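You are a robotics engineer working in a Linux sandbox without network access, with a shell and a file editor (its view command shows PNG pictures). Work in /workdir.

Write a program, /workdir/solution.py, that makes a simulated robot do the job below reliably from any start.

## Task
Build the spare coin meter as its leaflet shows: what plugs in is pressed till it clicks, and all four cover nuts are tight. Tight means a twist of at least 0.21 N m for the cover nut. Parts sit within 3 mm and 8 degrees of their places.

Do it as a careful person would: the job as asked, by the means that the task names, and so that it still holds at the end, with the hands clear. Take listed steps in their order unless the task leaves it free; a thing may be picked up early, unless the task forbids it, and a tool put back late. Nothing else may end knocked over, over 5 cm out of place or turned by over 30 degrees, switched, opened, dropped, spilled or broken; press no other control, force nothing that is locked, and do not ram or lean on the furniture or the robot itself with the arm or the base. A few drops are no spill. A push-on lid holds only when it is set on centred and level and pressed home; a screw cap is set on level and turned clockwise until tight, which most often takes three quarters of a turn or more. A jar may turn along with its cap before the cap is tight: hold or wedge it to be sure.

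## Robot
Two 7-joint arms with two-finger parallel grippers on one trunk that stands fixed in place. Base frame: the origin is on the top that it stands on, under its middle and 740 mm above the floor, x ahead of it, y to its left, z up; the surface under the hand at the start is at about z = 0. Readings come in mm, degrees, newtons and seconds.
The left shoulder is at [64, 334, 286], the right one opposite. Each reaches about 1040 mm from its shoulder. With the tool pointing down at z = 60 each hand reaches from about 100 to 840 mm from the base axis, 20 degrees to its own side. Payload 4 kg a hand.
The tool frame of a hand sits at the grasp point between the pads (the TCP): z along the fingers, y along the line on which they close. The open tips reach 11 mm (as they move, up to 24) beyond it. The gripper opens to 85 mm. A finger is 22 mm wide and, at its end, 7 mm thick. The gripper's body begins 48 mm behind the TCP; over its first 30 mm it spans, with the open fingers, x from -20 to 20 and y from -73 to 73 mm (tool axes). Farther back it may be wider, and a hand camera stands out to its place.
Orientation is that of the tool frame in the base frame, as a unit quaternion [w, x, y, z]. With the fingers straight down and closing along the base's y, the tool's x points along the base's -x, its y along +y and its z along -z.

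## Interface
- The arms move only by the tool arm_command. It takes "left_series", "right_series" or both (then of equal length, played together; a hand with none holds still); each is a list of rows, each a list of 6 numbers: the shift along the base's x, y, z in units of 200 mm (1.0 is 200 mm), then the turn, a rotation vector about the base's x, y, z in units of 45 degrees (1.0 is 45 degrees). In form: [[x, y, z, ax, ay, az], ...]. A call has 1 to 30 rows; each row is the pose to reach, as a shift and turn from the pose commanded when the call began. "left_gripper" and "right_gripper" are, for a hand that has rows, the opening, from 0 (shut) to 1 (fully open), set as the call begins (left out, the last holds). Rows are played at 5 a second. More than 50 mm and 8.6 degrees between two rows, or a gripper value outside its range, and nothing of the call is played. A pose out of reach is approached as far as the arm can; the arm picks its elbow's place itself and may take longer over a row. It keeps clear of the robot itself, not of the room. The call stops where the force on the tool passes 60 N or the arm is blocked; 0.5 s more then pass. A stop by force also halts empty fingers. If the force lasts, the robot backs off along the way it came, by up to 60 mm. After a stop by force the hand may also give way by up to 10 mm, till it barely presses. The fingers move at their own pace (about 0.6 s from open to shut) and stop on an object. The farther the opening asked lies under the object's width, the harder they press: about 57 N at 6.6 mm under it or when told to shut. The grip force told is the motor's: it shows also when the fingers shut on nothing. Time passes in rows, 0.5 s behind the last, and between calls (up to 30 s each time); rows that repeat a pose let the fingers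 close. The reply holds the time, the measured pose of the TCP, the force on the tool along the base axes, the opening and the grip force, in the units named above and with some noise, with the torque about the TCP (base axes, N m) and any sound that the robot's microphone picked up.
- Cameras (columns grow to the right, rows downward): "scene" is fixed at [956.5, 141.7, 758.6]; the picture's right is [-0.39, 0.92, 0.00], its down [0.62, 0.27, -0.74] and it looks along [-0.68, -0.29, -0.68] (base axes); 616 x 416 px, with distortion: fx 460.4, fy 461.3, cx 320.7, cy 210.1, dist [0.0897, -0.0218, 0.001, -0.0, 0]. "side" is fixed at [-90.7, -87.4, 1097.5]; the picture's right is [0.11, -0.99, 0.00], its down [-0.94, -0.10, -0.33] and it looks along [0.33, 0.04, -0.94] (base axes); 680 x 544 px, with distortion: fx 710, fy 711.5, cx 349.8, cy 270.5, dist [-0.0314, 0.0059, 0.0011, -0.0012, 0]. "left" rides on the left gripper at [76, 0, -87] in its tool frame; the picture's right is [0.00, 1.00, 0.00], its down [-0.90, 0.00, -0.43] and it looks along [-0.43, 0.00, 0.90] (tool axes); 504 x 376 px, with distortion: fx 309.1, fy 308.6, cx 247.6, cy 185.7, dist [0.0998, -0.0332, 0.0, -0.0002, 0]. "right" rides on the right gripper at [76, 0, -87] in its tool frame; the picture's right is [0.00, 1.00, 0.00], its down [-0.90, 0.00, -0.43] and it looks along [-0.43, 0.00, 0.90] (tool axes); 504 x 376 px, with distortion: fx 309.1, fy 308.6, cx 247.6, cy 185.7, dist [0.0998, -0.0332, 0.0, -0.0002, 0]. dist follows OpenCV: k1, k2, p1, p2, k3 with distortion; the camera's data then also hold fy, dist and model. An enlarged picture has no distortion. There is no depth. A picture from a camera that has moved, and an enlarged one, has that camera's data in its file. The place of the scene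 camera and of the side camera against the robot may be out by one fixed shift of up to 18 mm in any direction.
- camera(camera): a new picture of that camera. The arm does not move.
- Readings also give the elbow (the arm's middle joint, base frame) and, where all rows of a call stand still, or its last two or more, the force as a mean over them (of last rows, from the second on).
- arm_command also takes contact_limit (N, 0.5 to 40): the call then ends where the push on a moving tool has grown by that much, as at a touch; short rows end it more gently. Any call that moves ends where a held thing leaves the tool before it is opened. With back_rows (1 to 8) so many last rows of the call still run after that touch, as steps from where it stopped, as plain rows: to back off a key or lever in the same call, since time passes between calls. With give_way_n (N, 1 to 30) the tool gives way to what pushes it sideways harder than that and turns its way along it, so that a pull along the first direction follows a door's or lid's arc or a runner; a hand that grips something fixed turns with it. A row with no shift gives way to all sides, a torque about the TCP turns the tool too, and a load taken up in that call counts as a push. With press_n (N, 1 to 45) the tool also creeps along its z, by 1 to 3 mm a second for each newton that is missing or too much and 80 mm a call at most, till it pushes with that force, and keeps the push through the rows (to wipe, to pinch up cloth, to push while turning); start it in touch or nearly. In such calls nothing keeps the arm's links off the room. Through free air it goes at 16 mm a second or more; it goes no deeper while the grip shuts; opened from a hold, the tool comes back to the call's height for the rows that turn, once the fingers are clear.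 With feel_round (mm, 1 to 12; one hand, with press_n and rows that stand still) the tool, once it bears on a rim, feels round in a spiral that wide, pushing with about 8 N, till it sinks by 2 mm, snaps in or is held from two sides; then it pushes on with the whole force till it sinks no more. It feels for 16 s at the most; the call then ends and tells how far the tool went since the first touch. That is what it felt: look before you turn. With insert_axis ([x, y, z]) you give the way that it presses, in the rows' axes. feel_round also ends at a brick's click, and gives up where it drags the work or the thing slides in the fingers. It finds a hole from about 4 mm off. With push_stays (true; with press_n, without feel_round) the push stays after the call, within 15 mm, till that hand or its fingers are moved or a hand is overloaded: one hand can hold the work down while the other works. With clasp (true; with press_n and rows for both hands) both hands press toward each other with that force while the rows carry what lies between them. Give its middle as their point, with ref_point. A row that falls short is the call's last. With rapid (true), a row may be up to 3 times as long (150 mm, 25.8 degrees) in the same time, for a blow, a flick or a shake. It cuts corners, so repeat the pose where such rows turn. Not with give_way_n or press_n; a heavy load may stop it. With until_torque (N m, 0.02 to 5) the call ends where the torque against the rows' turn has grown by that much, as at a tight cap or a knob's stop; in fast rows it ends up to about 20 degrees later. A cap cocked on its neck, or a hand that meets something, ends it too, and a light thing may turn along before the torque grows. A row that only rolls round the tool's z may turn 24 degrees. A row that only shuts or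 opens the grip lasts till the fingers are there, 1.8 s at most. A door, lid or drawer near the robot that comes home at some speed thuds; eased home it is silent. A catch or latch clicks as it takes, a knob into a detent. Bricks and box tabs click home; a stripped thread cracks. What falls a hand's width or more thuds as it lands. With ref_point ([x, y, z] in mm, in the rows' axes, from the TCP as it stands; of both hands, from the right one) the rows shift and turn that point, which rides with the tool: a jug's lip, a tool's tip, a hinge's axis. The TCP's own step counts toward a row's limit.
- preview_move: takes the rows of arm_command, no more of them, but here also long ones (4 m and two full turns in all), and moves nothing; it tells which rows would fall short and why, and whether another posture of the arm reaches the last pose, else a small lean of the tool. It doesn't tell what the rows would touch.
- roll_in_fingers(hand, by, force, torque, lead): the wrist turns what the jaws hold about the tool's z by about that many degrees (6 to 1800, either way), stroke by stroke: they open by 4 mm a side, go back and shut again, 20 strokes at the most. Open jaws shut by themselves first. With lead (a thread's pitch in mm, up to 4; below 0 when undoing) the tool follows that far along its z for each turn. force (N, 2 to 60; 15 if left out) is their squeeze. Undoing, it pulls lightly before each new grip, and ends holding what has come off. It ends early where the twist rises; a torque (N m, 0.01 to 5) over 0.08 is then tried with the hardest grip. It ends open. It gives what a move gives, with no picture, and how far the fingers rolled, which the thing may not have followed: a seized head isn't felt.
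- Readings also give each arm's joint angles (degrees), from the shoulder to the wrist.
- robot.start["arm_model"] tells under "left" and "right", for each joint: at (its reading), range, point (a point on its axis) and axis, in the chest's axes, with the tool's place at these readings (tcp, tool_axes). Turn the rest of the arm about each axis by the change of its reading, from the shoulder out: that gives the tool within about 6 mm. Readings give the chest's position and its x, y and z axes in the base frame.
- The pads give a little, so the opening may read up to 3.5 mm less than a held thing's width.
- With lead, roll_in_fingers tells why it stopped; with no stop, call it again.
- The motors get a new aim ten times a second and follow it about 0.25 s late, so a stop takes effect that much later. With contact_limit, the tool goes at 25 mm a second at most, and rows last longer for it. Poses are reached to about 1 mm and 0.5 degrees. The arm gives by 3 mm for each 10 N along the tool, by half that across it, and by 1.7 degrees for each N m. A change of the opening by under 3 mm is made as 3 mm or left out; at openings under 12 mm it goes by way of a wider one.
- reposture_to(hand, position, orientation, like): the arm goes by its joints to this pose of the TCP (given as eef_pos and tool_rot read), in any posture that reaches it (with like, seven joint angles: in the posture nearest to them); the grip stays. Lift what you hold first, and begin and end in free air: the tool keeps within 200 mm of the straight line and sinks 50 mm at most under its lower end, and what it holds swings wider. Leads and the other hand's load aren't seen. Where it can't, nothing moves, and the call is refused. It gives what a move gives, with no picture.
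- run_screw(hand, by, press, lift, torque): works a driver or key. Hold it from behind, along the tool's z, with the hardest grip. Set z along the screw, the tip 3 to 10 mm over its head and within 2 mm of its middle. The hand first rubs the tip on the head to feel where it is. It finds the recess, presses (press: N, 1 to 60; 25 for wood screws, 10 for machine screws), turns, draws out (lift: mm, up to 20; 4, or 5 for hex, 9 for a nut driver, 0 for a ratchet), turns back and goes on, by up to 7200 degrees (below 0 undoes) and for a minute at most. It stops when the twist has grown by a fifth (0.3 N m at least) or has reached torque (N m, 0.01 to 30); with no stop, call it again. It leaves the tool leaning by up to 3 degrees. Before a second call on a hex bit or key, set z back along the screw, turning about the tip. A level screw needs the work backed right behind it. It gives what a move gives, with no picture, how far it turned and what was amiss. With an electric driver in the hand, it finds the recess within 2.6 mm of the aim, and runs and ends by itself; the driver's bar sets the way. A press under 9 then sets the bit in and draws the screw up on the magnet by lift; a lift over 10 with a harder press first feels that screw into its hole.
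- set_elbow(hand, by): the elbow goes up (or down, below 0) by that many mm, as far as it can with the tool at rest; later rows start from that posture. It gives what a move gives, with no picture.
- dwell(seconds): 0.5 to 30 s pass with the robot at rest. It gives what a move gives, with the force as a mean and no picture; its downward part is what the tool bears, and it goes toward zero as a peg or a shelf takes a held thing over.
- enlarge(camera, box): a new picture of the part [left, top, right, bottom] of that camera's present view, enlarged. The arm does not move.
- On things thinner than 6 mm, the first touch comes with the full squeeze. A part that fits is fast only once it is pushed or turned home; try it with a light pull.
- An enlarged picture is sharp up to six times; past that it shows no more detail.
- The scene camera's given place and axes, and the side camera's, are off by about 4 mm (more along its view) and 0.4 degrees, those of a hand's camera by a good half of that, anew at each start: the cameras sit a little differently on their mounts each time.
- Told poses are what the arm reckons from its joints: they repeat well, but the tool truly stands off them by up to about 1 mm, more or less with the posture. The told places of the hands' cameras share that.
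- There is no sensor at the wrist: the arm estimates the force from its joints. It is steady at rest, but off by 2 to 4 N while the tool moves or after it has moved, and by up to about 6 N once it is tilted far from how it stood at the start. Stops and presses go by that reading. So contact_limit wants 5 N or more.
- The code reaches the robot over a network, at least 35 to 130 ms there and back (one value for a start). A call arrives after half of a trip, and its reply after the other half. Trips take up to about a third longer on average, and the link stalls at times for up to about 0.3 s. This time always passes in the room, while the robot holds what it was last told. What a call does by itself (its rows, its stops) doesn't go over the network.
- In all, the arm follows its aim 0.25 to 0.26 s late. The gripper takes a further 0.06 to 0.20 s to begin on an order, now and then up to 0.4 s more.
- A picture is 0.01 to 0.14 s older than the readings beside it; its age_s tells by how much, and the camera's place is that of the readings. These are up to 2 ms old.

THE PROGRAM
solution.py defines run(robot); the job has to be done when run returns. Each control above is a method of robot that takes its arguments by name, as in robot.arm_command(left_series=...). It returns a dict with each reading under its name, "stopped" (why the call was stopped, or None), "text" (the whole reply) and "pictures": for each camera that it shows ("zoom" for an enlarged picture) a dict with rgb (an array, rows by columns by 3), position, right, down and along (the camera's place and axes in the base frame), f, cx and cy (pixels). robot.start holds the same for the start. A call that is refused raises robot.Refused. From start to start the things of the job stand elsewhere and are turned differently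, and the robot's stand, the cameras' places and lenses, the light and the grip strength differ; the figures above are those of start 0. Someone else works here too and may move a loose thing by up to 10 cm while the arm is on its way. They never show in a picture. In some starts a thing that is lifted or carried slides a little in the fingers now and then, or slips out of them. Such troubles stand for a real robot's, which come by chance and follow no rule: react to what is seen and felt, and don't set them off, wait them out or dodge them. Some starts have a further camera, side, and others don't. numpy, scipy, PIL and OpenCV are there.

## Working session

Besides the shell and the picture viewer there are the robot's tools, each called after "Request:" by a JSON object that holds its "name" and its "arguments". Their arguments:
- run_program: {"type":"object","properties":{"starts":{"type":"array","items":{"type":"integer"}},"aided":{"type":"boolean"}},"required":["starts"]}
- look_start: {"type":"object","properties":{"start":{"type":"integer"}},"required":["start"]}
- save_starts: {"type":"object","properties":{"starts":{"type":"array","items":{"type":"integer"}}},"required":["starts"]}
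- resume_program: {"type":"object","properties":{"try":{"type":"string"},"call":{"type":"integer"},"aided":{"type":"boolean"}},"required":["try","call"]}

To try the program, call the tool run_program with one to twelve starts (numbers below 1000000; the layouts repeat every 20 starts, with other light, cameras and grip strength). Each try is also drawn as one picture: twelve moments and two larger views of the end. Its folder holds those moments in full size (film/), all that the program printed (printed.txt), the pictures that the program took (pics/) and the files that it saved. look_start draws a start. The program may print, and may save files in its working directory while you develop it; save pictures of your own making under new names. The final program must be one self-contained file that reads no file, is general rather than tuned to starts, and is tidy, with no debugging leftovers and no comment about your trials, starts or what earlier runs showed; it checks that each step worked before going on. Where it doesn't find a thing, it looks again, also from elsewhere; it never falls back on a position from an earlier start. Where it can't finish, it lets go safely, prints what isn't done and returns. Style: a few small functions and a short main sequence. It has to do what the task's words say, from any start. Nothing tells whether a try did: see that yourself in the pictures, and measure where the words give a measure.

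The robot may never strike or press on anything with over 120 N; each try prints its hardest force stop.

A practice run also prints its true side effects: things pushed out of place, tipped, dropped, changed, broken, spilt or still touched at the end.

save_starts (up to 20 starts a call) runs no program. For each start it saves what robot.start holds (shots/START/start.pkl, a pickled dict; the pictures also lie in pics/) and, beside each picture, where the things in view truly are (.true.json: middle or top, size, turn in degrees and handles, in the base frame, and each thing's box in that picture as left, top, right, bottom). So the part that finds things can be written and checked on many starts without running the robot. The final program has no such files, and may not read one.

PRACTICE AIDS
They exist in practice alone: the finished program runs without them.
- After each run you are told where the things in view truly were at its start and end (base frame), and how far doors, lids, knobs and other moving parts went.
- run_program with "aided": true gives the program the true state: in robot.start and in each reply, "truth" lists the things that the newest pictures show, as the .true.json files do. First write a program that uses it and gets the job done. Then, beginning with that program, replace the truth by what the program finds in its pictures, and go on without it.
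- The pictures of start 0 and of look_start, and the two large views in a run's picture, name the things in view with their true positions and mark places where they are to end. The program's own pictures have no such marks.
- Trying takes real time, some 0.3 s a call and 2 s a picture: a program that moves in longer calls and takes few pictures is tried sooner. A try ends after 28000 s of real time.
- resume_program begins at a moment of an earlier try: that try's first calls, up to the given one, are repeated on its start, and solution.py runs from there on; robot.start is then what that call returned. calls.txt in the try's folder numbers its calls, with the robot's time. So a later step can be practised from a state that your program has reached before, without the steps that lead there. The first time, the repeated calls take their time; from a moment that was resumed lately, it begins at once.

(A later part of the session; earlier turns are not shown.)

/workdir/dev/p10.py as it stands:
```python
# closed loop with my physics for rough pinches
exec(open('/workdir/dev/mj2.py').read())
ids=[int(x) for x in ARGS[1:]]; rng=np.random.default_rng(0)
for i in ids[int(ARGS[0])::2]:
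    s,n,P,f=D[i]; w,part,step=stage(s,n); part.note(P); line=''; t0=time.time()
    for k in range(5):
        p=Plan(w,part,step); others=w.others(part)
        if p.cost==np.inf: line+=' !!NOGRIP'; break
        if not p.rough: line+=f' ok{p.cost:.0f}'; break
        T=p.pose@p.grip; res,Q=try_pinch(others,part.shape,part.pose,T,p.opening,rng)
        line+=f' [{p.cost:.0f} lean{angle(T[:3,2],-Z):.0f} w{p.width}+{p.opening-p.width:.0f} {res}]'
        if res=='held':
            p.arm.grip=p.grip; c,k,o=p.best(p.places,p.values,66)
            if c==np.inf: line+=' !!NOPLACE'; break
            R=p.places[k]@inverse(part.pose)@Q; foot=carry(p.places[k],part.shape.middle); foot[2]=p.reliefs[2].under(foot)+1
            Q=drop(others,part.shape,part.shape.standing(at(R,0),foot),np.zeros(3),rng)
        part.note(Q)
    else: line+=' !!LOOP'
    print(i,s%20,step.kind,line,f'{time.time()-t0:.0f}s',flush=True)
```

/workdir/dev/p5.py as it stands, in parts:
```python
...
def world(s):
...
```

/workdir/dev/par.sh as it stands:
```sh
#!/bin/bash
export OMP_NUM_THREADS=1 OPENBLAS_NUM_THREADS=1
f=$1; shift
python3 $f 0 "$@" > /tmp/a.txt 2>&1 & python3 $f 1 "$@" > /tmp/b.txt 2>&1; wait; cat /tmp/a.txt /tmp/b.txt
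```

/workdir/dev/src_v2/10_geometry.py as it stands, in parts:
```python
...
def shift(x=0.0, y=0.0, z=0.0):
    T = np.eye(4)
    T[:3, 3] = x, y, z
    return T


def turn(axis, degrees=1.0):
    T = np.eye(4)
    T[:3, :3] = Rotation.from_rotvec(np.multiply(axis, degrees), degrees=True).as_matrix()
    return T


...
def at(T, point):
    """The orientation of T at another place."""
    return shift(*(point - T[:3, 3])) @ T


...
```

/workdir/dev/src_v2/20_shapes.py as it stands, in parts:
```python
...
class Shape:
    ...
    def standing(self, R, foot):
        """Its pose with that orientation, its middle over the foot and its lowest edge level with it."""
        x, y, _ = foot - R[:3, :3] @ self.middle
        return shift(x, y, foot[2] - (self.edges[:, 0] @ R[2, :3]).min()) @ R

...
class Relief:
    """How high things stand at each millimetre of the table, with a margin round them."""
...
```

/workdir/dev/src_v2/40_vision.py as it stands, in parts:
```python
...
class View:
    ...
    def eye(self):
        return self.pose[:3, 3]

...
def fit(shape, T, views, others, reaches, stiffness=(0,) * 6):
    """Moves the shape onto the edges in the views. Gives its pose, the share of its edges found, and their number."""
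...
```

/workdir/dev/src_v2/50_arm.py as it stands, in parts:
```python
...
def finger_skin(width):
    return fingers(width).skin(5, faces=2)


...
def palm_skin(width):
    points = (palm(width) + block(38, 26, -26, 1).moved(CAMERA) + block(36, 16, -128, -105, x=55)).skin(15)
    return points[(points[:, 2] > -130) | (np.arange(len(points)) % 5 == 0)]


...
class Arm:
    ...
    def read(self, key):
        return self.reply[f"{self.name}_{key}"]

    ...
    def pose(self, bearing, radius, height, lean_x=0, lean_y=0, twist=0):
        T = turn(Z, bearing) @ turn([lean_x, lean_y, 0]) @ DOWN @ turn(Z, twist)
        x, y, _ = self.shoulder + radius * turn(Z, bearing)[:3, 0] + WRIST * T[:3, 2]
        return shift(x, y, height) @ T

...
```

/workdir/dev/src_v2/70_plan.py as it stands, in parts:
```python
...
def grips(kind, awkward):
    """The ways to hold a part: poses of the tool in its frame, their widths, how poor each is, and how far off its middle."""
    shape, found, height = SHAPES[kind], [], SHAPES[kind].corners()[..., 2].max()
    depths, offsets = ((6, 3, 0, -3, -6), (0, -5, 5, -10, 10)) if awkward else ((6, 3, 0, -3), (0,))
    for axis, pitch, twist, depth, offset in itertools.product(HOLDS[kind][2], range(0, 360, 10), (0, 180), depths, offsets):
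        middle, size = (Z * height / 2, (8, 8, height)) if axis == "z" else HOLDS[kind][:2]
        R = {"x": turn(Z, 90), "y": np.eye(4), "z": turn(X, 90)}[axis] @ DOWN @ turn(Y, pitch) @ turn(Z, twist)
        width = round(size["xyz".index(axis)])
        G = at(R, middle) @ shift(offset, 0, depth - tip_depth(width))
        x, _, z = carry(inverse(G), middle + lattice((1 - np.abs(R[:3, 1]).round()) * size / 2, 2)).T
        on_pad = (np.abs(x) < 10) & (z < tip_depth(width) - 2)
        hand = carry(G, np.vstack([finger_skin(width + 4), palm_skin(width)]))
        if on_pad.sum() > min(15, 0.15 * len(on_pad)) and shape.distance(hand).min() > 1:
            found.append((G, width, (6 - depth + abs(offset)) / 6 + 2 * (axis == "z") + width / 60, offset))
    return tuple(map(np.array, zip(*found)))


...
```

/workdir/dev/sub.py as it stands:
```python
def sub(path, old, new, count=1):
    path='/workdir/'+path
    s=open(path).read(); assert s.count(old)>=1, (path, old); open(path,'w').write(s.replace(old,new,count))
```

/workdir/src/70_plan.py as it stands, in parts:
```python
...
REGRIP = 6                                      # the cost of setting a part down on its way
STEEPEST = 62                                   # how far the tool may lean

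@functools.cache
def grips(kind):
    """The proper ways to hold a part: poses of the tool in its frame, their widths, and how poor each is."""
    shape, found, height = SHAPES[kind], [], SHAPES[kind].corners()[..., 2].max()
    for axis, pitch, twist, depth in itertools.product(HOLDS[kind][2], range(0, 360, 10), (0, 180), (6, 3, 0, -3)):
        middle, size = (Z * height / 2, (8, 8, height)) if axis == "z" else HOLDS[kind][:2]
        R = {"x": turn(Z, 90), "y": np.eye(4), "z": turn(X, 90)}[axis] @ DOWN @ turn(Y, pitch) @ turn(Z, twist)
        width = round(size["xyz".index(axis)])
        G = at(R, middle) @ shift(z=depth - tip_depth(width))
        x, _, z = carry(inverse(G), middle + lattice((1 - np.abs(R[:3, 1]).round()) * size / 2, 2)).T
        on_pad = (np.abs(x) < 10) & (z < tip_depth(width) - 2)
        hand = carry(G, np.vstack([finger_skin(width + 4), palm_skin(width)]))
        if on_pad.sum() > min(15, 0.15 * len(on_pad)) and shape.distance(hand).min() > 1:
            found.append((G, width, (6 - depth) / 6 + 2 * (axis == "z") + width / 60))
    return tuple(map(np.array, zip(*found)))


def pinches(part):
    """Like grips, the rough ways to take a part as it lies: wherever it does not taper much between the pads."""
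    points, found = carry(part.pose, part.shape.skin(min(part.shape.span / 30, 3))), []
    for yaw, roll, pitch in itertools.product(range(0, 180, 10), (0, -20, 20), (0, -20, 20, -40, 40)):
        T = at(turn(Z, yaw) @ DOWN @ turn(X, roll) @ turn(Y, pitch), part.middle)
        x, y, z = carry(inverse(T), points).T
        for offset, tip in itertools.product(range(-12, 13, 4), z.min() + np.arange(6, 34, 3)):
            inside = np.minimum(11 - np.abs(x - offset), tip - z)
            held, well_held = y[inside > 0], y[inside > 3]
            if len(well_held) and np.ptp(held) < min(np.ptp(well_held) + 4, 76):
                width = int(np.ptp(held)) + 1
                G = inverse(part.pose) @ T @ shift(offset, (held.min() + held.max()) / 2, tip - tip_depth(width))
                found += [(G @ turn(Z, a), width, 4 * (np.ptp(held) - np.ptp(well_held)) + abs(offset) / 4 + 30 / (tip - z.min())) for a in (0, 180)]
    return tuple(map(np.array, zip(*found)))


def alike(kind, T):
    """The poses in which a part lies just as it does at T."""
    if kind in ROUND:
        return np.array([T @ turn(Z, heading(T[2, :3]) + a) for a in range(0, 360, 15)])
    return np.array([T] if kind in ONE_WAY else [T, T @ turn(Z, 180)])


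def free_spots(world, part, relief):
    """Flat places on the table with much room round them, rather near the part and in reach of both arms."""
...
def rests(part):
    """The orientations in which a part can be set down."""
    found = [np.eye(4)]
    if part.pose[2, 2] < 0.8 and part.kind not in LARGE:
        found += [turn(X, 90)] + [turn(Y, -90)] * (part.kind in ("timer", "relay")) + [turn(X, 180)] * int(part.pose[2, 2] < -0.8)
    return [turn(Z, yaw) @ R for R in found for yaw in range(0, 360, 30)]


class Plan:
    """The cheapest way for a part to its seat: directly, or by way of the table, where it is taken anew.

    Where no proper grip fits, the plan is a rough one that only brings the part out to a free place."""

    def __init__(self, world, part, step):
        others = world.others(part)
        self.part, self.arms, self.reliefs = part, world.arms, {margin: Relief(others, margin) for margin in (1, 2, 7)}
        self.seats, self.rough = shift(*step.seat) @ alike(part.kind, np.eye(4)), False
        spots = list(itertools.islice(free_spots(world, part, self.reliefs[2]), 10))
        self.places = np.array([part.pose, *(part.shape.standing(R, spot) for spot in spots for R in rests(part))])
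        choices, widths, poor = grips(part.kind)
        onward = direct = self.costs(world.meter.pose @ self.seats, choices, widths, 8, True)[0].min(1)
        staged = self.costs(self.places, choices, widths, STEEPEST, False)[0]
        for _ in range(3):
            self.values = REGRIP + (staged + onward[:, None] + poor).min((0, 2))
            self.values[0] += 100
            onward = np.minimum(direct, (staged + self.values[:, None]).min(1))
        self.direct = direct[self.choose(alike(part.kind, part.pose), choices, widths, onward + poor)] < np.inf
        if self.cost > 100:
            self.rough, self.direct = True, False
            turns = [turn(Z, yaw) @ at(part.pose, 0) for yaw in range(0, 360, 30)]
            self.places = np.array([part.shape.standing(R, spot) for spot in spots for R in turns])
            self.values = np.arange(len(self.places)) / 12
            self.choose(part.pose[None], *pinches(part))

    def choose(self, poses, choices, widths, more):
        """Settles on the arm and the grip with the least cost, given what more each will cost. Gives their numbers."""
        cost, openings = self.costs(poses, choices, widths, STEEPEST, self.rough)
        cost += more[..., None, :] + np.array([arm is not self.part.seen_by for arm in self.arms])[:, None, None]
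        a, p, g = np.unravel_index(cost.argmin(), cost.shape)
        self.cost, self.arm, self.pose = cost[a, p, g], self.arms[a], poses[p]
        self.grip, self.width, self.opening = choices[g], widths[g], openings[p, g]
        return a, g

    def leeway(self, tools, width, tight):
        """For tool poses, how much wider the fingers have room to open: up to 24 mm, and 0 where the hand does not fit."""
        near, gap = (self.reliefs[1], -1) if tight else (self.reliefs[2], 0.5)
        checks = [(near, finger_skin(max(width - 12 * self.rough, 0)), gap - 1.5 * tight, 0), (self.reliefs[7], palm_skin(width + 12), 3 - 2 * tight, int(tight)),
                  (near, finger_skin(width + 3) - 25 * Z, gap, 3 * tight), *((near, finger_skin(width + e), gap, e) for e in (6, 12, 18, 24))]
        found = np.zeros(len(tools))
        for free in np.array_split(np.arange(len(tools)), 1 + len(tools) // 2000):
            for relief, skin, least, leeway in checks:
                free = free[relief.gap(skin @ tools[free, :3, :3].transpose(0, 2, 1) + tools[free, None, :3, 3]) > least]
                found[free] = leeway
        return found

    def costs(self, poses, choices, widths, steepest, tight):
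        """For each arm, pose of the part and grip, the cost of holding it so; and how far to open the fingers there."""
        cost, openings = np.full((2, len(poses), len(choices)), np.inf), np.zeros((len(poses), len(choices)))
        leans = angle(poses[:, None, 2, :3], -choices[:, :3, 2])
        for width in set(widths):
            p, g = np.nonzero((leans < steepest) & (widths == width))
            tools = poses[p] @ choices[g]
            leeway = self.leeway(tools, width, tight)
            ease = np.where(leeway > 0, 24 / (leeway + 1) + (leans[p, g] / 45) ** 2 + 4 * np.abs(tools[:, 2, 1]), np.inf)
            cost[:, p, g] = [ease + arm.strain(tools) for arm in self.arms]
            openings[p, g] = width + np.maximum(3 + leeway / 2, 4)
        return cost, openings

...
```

```bash
cd /workdir && pkill -f p10.py; cat > /tmp/ed.py <<'E'
exec(open('/workdir/dev/sub.py').read())
f='src/70_plan.py'
s=open(f).read(); old=open('dev/src_v2/70_plan.py').read()
a=s.index('@functools.cache\ndef grips'); b=s.index('def pinches')
s=s[:a]+old[old.index('@functools.cache\ndef grips'):old.index('def alike')].replace('The ways to hold a part','The proper ways to hold a part')+s[b:]
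a=s.index('class Plan'); b=s.index('    def costs')
s=s[:a]+'''class Plan:
    """The cheapest way for a part to its seat: directly, or by way of the table, where it is taken anew.

    Where no proper grip fits, it is a rough plan that only brings the part out to a free place."""

    def __init__(self, world, part, step):
        others = world.others(part)
        self.part, self.arms, self.reliefs = part, world.arms, {margin: Relief(others, margin) for margin in (1, 2, 7)}
        self.seats, self.rough = shift(*step.seat) @ alike(part.kind, np.eye(4)), False
        spots = list(itertools.islice(free_spots(world, part, self.reliefs[2]), 10))
        if not (self.route(world.meter, spots, False) or self.route(world.meter, spots[:4], True)):
            self.rough, self.direct = True, False
            self.places = stands(part, spots, [at(part.pose, 0)])
            self.values = np.roll(np.arange(len(self.places)) / 12, 1) ** 1.5
            self.choose(part.pose[None], *pinches(part), True)

    def route(self, meter, spots, awkward):
        """Looks for a way with proper grips. An awkward one may hold the part off its middle, and leaves the fingers less room."""
        choices, widths, poor, offsets = grips(self.part.kind, awkward)
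        self.places = stands(self.part, spots, rests(self.part))
        onward = direct = self.costs(meter.pose @ self.seats, choices, widths, 8, True)[0].min(1) + np.where(offsets, np.inf, 0)
        staged = self.costs(self.places, choices, widths, STEEPEST, awkward)[0]
        for _ in range(3):
            self.values = REGRIP + (staged + onward[:, None] + poor).min((0, 2))
            self.values[0] += 100
            onward = np.minimum(direct, (staged + self.values[:, None]).min(1))
        self.direct = direct[self.choose(alike(self.part.kind, self.part.pose), choices, widths, onward + poor, awkward)] < np.inf
        return self.cost < 100 and self.opening > self.width + 5

    def choose(self, poses, choices, widths, more, tight):
        """Settles on the arm and the grip with the least cost, given what more each will cost. Gives their numbers."""
        cost, openings = self.costs(poses, choices, widths, STEEPEST, tight)
        cost += more[..., None, :] + np.array([arm is not self.part.seen_by for arm in self.arms])[:, None, None]
        a, p, g = np.unravel_index(cost.argmin(), cost.shape)
        self.cost, self.arm, self.pose = cost[a, p, g], self.arms[a], poses[p]
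        self.grip, self.width, self.opening = choices[g], widths[g], openings[p, g]
        return a, g

    def leeway(self, tools, width, tight):
        """For tool poses, how much wider the fingers have room to open: up to 24 mm, and 0 where the hand does not fit."""
        near, gap = (self.reliefs[1], -1) if tight else (self.reliefs[2], 0.5)
        stroke = (max(width - 12, 0), width + 3) if self.rough else (width,)
        checks = [*((near, finger_skin(w), gap - 1.5 * tight, 0) for w in stroke), (self.reliefs[7], palm_skin(width + 12), 3 - 2 * tight, int(tight)),
                  (near, finger_skin(width + 3) - 25 * Z, gap, 3 * tight), *((near, finger_skin(width + e), gap, e) for e in (6, 12, 18, 24))]
        found = np.zeros(len(tools))
        for free in np.array_split(np.arange(len(tools)), 1 + len(tools) // 2000):
            for relief, skin, least, leeway in checks:
                free = free[relief.gap(skin @ tools[free, :3, :3].transpose(0, 2, 1) + tools[free, None, :3, 3]) > least]
                found[free] = leeway
        return found

'''+s[b:]
s=s.replace('''    return [turn(Z, yaw) @ R for R in found for yaw in range(0, 360, 30)]
''','''    return found


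def stands(part, spots, turns):
    """The pose that a part has, and its poses on these spots with these orientations, turned all round."""
    return np.array([part.pose, *(part.shape.standing(turn(Z, yaw) @ R, spot) for spot in spots for R in turns for yaw in range(0, 360, 30))])
''')
s=s.replace('self.values = np.roll(np.arange(len(self.places)) / 12, 1) ** 1.5','self.values = np.append(100, np.arange(12 * len(spots)) // 12)')
open(f,'w').write(s)
E
python3 /tmp/ed.py; (dev/par.sh dev/p10.py $(cat dev/awk_ids.txt) > /tmp/p10.txt 2>&1 &); sleep 575; cat /tmp/a.txt /tmp/b.txt | sort -k3,3 | cut -c1-170 | grep -v "^[0-9]* [0-9]* [a-z ]* ok[0-9]* [0-9]*s$"; cat /tmp/a.txt /tmp/b.txt | wc -l
```

```text
245 5 board  [4 lean20 w11+15 held] [4 lean0 w11+15 held] [4 lean20 w11+15 held] [4 lean20 w11+15 held] [4 lean20 w11+15 held] !!LOOP 12s
348 8 cap  [11 lean20 w27+6 held] ok25 6s
99 19 cap  [6 lean20 w19+15 lost] [6 lean20 w17+15 lost] [7 lean0 w16+15 held] ok26 16s
157 17 chute  [7 lean0 w25+15 held] ok31 12s
223 3 chute  [3 lean0 w55+15 held] ok37 18s
31 11 chute  [3 lean0 w41+15 held] ok16 19s
249 9 display  [5 lean0 w57+15 held] ok30 13s
270 10 display  [9 lean28 w57+6 held] ok11 8s
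286 6 display  !!NOGRIP 6s
303 3 display  [5 lean20 w35+15 held] ok22 13s
64 4 display  [3 lean0 w60+15 lost] [12 lean40 w25+6 held] ok31 24s
78 18 display  [8 lean28 w24+15 held] ok32 13s
104 4 fuse  !!NOGRIP 6s
120 0 fuse  [13 lean0 w27+4 held] ok24 7s
121 1 fuse  !!NOGRIP 5s
137 17 fuse  [14 lean0 w29+12 lost] [11 lean28 w19+9 held] ok34 13s
166 6 fuse  [17 lean0 w29+4 lost] [21 lean20 w29+4 lost] [6 lean0 w29+6 held] ok27 21s
173 13 fuse  [10 lean0 w20+9 held] ok30 7s
198 18 fuse  [22 lean40 w19+6 held] ok21 8s
277 17 fuse  [13 lean0 w29+15 lost] [16 lean0 w28+12 lost] ok37 17s
30 10 fuse  [17 lean20 w20+4 held] ok23 8s
302 2 fuse  [12 lean0 w27+6 held] ok38 8s
312 12 fuse  [12 lean0 w29+15 lost] ok24 7s
319 19 fuse  !!NOGRIP 7s
334 14 fuse  [14 lean20 w25+6 held] ok30 8s
353 13 fuse  !!NOGRIP 6s
359 19 fuse  !!NOGRIP 6s
376 16 fuse  !!NOGRIP 6s
48 8 fuse  !!NOGRIP 7s
54 14 fuse  [21 lean0 w23+4 held] ok23 8s
6 6 fuse  !!NOGRIP 10s
66 6 fuse  [23 lean0 w21+6 held] ok30 8s
197 17 mouthpiece  [4 lean0 w53+15 lost] ok4 6s
86 6 mouthpiece  [5 lean0 w32+15 held] ok4 10s
219 19 nut  [5 lean0 w28+15 held] ok30 9s
244 4 nut  [6 lean28 w23+15 held] ok5 6s
397 17 nut  [5 lean20 w29+15 held] ok22 5s
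167 7 relay  [7 lean20 w39+9 held] ok21 22s
294 14 relay  [7 lean20 w38+6 held] ok26 18s
81 1 relay  [10 lean0 w32+12 held] ok28 21s
110 10 sensor  [5 lean0 w36+15 held] ok16 12s
138 18 sensor  [7 lean20 w33+15 held] ok17 10s
193 13 sensor  [4 lean0 w36+15 held] ok27 10s
255 15 sensor  [4 lean20 w30+15 held] ok19 12s
313 13 sensor  [4 lean20 w34+15 held] ok17 11s
315 15 sensor  [6 lean0 w33+15 held] ok39 16s
357 17 sensor  !!NOGRIP 6s
53 13 sensor  [6 lean20 w33+15 held] ok31 18s
135 15 timer  [28 lean20 w29+4 held] ok25 19s
352 12 timer  [6 lean0 w33+12 held] ok29 22s
394 14 timer  [9 lean20 w32+9 held] ok19 17s
1 1 token box  [6 lean20 w43+15 held] ok18 5s
116
```

```bash
cd /workdir && wc -l src/*.py && cat src/70_plan.py
```

```text
   89 src/10_geometry.py
  202 src/20_shapes.py
   95 src/30_parts.py
  284 src/40_vision.py
  293 src/50_arm.py
  158 src/60_world.py
  147 src/70_plan.py
  213 src/80_work.py
 1481 total


# ---------------------------------------------------------------- how to take hold of a part, and where to bring it

REGRIP = 6                                      # the cost of setting a part down on its way
STEEPEST = 62                                   # how far the tool may lean


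@functools.cache
def grips(kind, awkward):
    """The proper ways to hold a part: poses of the tool in its frame, their widths, how poor each is, and how far off its middle."""
    shape, found, height = SHAPES[kind], [], SHAPES[kind].corners()[..., 2].max()
    depths, offsets = ((6, 3, 0, -3, -6), (0, -5, 5, -10, 10)) if awkward else ((6, 3, 0, -3), (0,))
    for axis, pitch, twist, depth, offset in itertools.product(HOLDS[kind][2], range(0, 360, 10), (0, 180), depths, offsets):
        middle, size = (Z * height / 2, (8, 8, height)) if axis == "z" else HOLDS[kind][:2]
        R = {"x": turn(Z, 90), "y": np.eye(4), "z": turn(X, 90)}[axis] @ DOWN @ turn(Y, pitch) @ turn(Z, twist)
        width = round(size["xyz".index(axis)])
        G = at(R, middle) @ shift(offset, 0, depth - tip_depth(width))
        x, _, z = carry(inverse(G), middle + lattice((1 - np.abs(R[:3, 1]).round()) * size / 2, 2)).T
        on_pad = (np.abs(x) < 10) & (z < tip_depth(width) - 2)
        hand = carry(G, np.vstack([finger_skin(width + 4), palm_skin(width)]))
        if on_pad.sum() > min(15, 0.15 * len(on_pad)) and shape.distance(hand).min() > 1:
            found.append((G, width, (6 - depth + abs(offset)) / 6 + 2 * (axis == "z") + width / 60, offset))
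    return tuple(map(np.array, zip(*found)))


def pinches(part):
    """Like grips, the rough ways to take a part as it lies: wherever it does not taper much between the pads."""
    points, found = carry(part.pose, part.shape.skin(min(part.shape.span / 30, 3))), []
    for yaw, roll, pitch in itertools.product(range(0, 180, 10), (0, -20, 20), (0, -20, 20, -40, 40)):
        T = at(turn(Z, yaw) @ DOWN @ turn(X, roll) @ turn(Y, pitch), part.middle)
        x, y, z = carry(inverse(T), points).T
        for offset, tip in itertools.product(range(-12, 13, 4), z.min() + np.arange(6, 34, 3)):
            inside = np.minimum(11 - np.abs(x - offset), tip - z)
            held, well_held = y[inside > 0], y[inside > 3]
            if len(well_held) and np.ptp(held) < min(np.ptp(well_held) + 4, 76):
                width = int(np.ptp(held)) + 1
                G = inverse(part.pose) @ T @ shift(offset, (held.min() + held.max()) / 2, tip - tip_depth(width))
                found += [(G @ turn(Z, a), width, 4 * (np.ptp(held) - np.ptp(well_held)) + abs(offset) / 4 + 30 / (tip - z.min())) for a in (0, 180)]
    return tuple(map(np.array, zip(*found)))


def alike(kind, T):
    """The poses in which a part lies just as it does at T."""
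    if kind in ROUND:
        return np.array([T @ turn(Z, heading(T[2, :3]) + a) for a in range(0, 360, 15)])
    return np.array([T] if kind in ONE_WAY else [T, T @ turn(Z, 180)])


def free_spots(world, part, relief):
    """Flat places on the table with much room round them, rather near the part and in reach of both arms."""
    points = PLAN[::10, ::10].reshape(-1, 3)
    points = points[world.within(points, -40, 440) & (points[:, 0] > 100) & (length(np.abs(points) - (60, 330, 0)) > 220)]
    reach = part.shape.span / 2 + 2
    heights = relief.under(points[:, None] + lattice((reach, reach, 0), 4))
    room = cv2.distanceTransform(np.uint8(relief.heights < 12), cv2.DIST_L2, 5)[tuple(relief.cells(points).T[::-1])]
    worth = np.minimum(room, 100) - length(points - part.middle) / 10 - length(points - world.meter.middle) / 20
    worth -= 50 * (length(np.abs(points) - (60, -330, 0)) > 670)
    worth[(np.ptp(heights, axis=1) > 0.5) | (heights.max(1) > 12)] = -np.inf
    while worth.max() > -np.inf:
        k = worth.argmax()
        yield points[k] + Z * heights[k].max()
        worth[length(points - points[k]) < 70] = -np.inf


def rests(part):
    """The orientations in which a part can be set down."""
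    found = [np.eye(4)]
    if part.pose[2, 2] < 0.8 and part.kind not in LARGE:
        found += [turn(X, 90)] + [turn(Y, -90)] * (part.kind in ("timer", "relay")) + [turn(X, 180)] * int(part.pose[2, 2] < -0.8)
    return found


def stands(part, spots, turns):
    """The pose that a part has, and its poses on these spots with these orientations, turned all round."""
    return np.array([part.pose, *(part.shape.standing(turn(Z, yaw) @ R, spot) for spot in spots for R in turns for yaw in range(0, 360, 30))])


class Plan:
    """The cheapest way for a part to its seat: directly, or by way of the table, where it is taken anew.

    Where no proper grip fits, it is a rough plan that only brings the part out to a free place."""

    def __init__(self, world, part, step):
        others = world.others(part)
        self.part, self.arms, self.reliefs = part, world.arms, {margin: Relief(others, margin) for margin in (1, 2, 7)}
        self.seats, self.rough = shift(*step.seat) @ alike(part.kind, np.eye(4)), False
        spots = list(itertools.islice(free_spots(world, part, self.reliefs[2]), 10))
        if not (self.route(world.meter, spots, False) or self.route(world.meter, spots[:4], True)):
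            self.rough, self.direct = True, False
            self.places = stands(part, spots, [at(part.pose, 0)])
            self.values = np.append(100, np.arange(12 * len(spots)) // 12)
            self.choose(part.pose[None], *pinches(part), True)

    def route(self, meter, spots, awkward):
        """Looks for a way with proper grips. An awkward one may hold the part off its middle, and leaves the fingers less room."""
        choices, widths, poor, offsets = grips(self.part.kind, awkward)
        self.places = stands(self.part, spots, rests(self.part))
        onward = direct = self.costs(meter.pose @ self.seats, choices, widths, 8, True)[0].min(1) + np.where(offsets, np.inf, 0)
        staged = self.costs(self.places, choices, widths, STEEPEST, awkward)[0]
        for _ in range(3):
            self.values = REGRIP + (staged + onward[:, None] + poor).min((0, 2))
            self.values[0] += 100
            onward = np.minimum(direct, (staged + self.values[:, None]).min(1))
        self.direct = direct[self.choose(alike(self.part.kind, self.part.pose), choices, widths, onward + poor, awkward)] < np.inf
        return self.cost < 100 and self.opening > self.width + 5

    def choose(self, poses, choices, widths, more, tight):
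        """Settles on the arm and the grip with the least cost, given what more each will cost. Gives their numbers."""
        cost, openings = self.costs(poses, choices, widths, STEEPEST, tight)
        cost += more[..., None, :] + np.array([arm is not self.part.seen_by for arm in self.arms])[:, None, None]
        a, p, g = np.unravel_index(cost.argmin(), cost.shape)
        self.cost, self.arm, self.pose = cost[a, p, g], self.arms[a], poses[p]
        self.grip, self.width, self.opening = choices[g], widths[g], openings[p, g]
        return a, g

    def leeway(self, tools, width, tight):
        """For tool poses, how much wider the fingers have room to open: up to 24 mm, and 0 where the hand does not fit."""
        near, gap = (self.reliefs[1], -1) if tight else (self.reliefs[2], 0.5)
        stroke = (max(width - 12, 0), width + 3) if self.rough else (width,)
        checks = [*((near, finger_skin(w), gap - 1.5 * tight, 0) for w in stroke), (self.reliefs[7], palm_skin(width + 12), 3 - 2 * tight, int(tight)),
                  (near, finger_skin(width + 3) - 25 * Z, gap, 3 * tight), *((near, finger_skin(width + e), gap, e) for e in (6, 12, 18, 24))]
        found = np.zeros(len(tools))
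        for free in np.array_split(np.arange(len(tools)), 1 + len(tools) // 2000):
            for relief, skin, least, leeway in checks:
                free = free[relief.gap(skin @ tools[free, :3, :3].transpose(0, 2, 1) + tools[free, None, :3, 3]) > least]
                found[free] = leeway
        return found

    def costs(self, poses, choices, widths, steepest, tight):
        """For each arm, pose of the part and grip, the cost of holding it so; and how far to open the fingers there."""
        cost, openings = np.full((2, len(poses), len(choices)), np.inf), np.zeros((len(poses), len(choices)))
        leans = angle(poses[:, None, 2, :3], -choices[:, :3, 2])
        for width in set(widths):
            p, g = np.nonzero((leans < steepest) & (widths == width))
            tools = poses[p] @ choices[g]
            leeway = self.leeway(tools, width, tight)
            ease = np.where(leeway > 0, 24 / (leeway + 1) + (leans[p, g] / 45) ** 2 + 4 * np.abs(tools[:, 2, 1]), np.inf)
            cost[:, p, g] = [ease + arm.strain(tools) for arm in self.arms]
            openings[p, g] = width + np.maximum(3 + leeway / 2, 4)
        return cost, openings

    def best(self, poses, values, steepest):
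        """The best of these poses for the part as it is held now: its cost, its number, and how far to open the fingers there."""
        cost, openings = self.costs(poses, self.arm.grip[None], np.array([self.width]), steepest, True)
        cost = cost[self.arms.index(self.arm), :, 0] + values
        return cost.min(), cost.argmin(), openings[cost.argmin(), 0]
```

```bash
cd /workdir && cat src/80_work.py
```

```text
# ---------------------------------------------------------------- the work

ATTEMPTS = 17                                   # how often a part is picked up, or looked for, before giving up
HOVER = 12                                      # how high a part is held over where it would first touch


def confirm(world, arm, part):
    """Makes sure from just over a part that it lies as it should. Gives the small move that it shows."""
    views, others, points = [arm.picture(part.middle, part.shape.span + 40)], world.others(part), part.shape.edges[:, 0]
    T = capture(part.shape, part.pose, views, others, (6, 6, 0), 1)
    found = fit(part.shape, T, views, others, (2, 1.2, 0.8), (30, 30, 5, 0, 0, 100))
    if found.count < 25:
        return np.eye(4)
    if found.share < 0.33 or length(carry(found.pose, points) - carry(part.pose, points)).max() > 4.5:
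        raise Trouble(f"the {part.kind} does not lie as it should")
    return found.pose @ inverse(part.pose)


def check_hold(arm):
    """Measures whether the part has slid or swung in the fingers."""
    shape = arm.held.shape.moved(inverse(arm.grip))
    views = [arm.picture(carry(arm.tool, shape.middle), shape.span + 20).from_tool()]
    starts = np.eye(4), capture(shape, np.eye(4), views, Shape(), (0, 0, 12), 0.8)
    still, slid = (fit(shape, T, views, Shape(), (1.5, 1, 0.7), (1e3, 20, 1e3, 50, 100, 10)) for T in starts)
    arm.grip = arm.grip @ inverse((slid if slid.share > still.share + 0.05 else still).pose)


def pick(world, part, plan):
    arm, T = plan.arm, plan.pose @ plan.grip
    world.make_way(arm)
    arm.travel(T @ shift(z=-45), plan.opening, [T])
    T = confirm(world, arm, part) @ T
    arm.glide(T @ shift(z=-30), T)
    arm.move([arm.tool], 0)
    if abs(arm.read("width") - plan.width) > 4.5:
        arm.let_go(plan.opening)
        raise Trouble(f"the fingers did not close on the {part.kind}")
    arm.held, arm.grip = part, plan.grip @ shift(*(inverse(T) @ arm.tool)[:3, 3] * (1, 0, 1))
    arm.rise(70)


def set_down(plan):
    """Stands the held part on the table, where it can best be taken anew."""
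    arm, values = plan.arm, np.minimum(plan.values, 200)
    for _ in range(4):
        cost, k, opening = plan.best(plan.places, values, STEEPEST + 4)
        if arm.held and cost < np.inf:
            with contextlib.suppress(Trouble):
                arm.travel(shift(z=HOVER) @ plan.places[k] @ arm.grip, onward=[plan.places[k] @ arm.grip])
                break
            values[length(plan.places[:, :3, 3] - plan.places[k, :3, 3]) < 30] = np.inf
    if arm.held:
        for _ in range(12):
            arm.press(8, 6)
            if arm.read("contact_force")[2] > 5:
                break
        arm.let_go(opening)


def sight(world, arm, step, views):
    """Takes one more view of the seat, and corrects where the meter stands by the edges round the seat."""
    meter, radius = world.meter, SHAPES[step.kind].span / 2 + 30
    views.append(arm.picture(carry(meter.pose, np.array(step.seat)), 2 * radius))
    if arm.held:
        views[-1].blind += solid([arm.held.body])
    shape, others = meter.shape.detail(step.seat, radius), world.others(meter, arm.held)
    T = capture(shape, meter.pose, views, others, (6, 6, 0), 1)
    found = fit(shape, T, views, others, (2, 1.2, 0.8), (1e4, 1e4, 1e3, 0, 0, 5))
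    if found.count > 40 and found.share < 0.3:
        meter.seen_by = None
        raise Trouble(f"the seat of the {step.kind} is not where it was")
    if found.count > 40:
        meter.pose = found.pose


def sight_seat(world, arm, step, seat, grip):
    """Measures a seat from beside and from just over it, with the tool turned as it will be there."""
    views = []
    for back, height in ((60, 90), (0, step.entry + HOVER)):
        T = world.meter.pose @ seat @ grip
        arm.travel(shift(z=height) @ T @ shift(x=-back), onward=[T])
        sight(world, arm, step, views)


def press(arm, step, goal, feel):
    """Lines the held part up over its seat and presses it down. Gives how many mm it stays too high."""
    check_hold(arm)
    arm.settle(shift(z=step.entry + 4) @ goal @ arm.grip)
    arm.press(step.push, feel=feel)
    arm.ease()
    if "snap" not in arm.heard:
        check_hold(arm)
    return (arm.tool @ inverse(arm.grip) - goal)[2, 3]


def push_home(arm, part):
    """Presses on a part that stands in its socket with the shut fingers, harder and harder. Tells whether it clicked."""
    top = np.append(part.middle[:2], part.body.corners()[..., 2].max())
    arm.move([arm.tool], 0)
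    arm.settle(at(swing(arm.tool[:3, 2], -Z) @ arm.tool, top + Z * (tip_depth(0) + 5)))
    arm.press(10, 8)
    arm.press(45)
    for _ in range(8):
        if "snap" not in arm.heard and arm.read("contact_force")[2] < 54:
            arm.play([shift(z=-2) @ arm.tool])
    arm.ease()
    arm.rise(15)
    return "snap" in arm.heard


def tighten(arm):
    """Runs a nut down its stud. Tells whether it got tight; one that jams in its first turns is undone."""
    arm.held, turns = None, 0
    for _ in range(6):
        arm.take(arm.robot.roll_in_fingers(hand=arm.name, by=1800, torque=NUT_TORQUE, lead=NUT_PITCH))
        turns += arm.reply.get("fingers rolled", 0) / 360
        if "rose to the torque" in arm.reply["text"]:
            for _ in range(2 * (turns < 3)):
                arm.take(arm.robot.roll_in_fingers(hand=arm.name, by=-900, lead=-NUT_PITCH))
            return turns >= 3
    return False


def insert(world, arm, step, seat, opening):
    """Brings the held part home in its seat and lets go of it. Tells whether it is home."""
    if step.kind == "cover":
        arm.travel(shift(z=step.entry + HOVER) @ world.meter.pose @ seat @ arm.grip)
    else:
        sight_seat(world, arm, step, seat, arm.grip)
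    part, goal, arm.heard = arm.held, world.meter.pose @ seat, ""
    for feel in (0, 3):
        proud = press(arm, step, goal, feel)
        if "snap" in arm.heard or (-step.caught if step.clicks else -3) < proud < step.caught:
            break
        arm.rise(max(step.entry + HOVER - proud, HOVER))
    else:
        return False
    tight = step.kind == "nut" and tighten(arm)
    arm.let_go(opening)
    if step.kind == "nut":
        return tight
    if step.clicks:
        return "snap" in arm.heard or push_home(arm, part)
    part.pose = at(goal, np.append(part.pose[:2, 3], goal[2, 3]))
    confirm(world, arm, part)
    return True


def prepare(world, step):
    """Chooses the step's part and a plan for it, and has the arm that is to move it measure the part and the meter."""
    parts = [part for part in world.parts if part.kind == step.kind]
    if not all(thing.found for thing in (world.meter, *parts)):
        world.survey()
    if not all(part.found for part in parts):
        raise Trouble(f"the {step.kind} was not found")
    part = min(parts, key=lambda part: length(part.middle - world.meter.middle))
    arm = part.seen_by or world.arm_near(part.middle)
    for _ in range(3):
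        if part.seen_by is not arm:
            world.examine(part, arm)
        plan = Plan(world, part, step)
        arm = plan.arm
        if part.seen_by is arm or plan.cost == np.inf:
            break
    part.seen_by = None
    if plan.cost == np.inf:
        raise Trouble(f"there is no way to take hold of the {step.kind}")
    if world.meter.seen_by is not arm:
        world.examine(world.meter, arm)
    return part, plan


def handle(world, step):
    """Takes the step's part to its seat, or to a place on the way there. Tells whether it is home."""
    part, plan = prepare(world, step)
    arm = plan.arm
    if step.kind == "cover":
        sight_seat(world, arm, step, plan.seats[0], plan.grip)
    try:
        pick(world, part, plan)
        cost, k, opening = plan.best(world.meter.pose @ plan.seats, 0, 12)
        if plan.direct and cost < np.inf and insert(world, arm, step, plan.seats[k], opening):
            world.parts.remove(part)
            world.meter.shape += part.shape.moved(plan.seats[k])
            return True
    finally:
        if arm.held:
            set_down(plan)


def carry_out(robot, world, step):
    """Tells whether the step could be done. Where it keeps failing, everything is looked for anew."""
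    for attempt in range(1, ATTEMPTS + 1):
        try:
            if handle(world, step):
                return True
        except (Trouble, robot.Refused) as trouble:
            print(f"{step.kind}: {trouble}")
        for thing in world.things:
            thing.found &= attempt % 6 > 0


def run(robot):
    world = World(robot)
    while world.parts and carry_out(robot, world, STEPS[-len(world.parts)]):
        pass
    for arm in world.arms:
        with contextlib.suppress(Trouble, robot.Refused):
            arm.park()
    if world.parts:
        print("Not done:", ", ".join(part.kind for part in world.parts))
```

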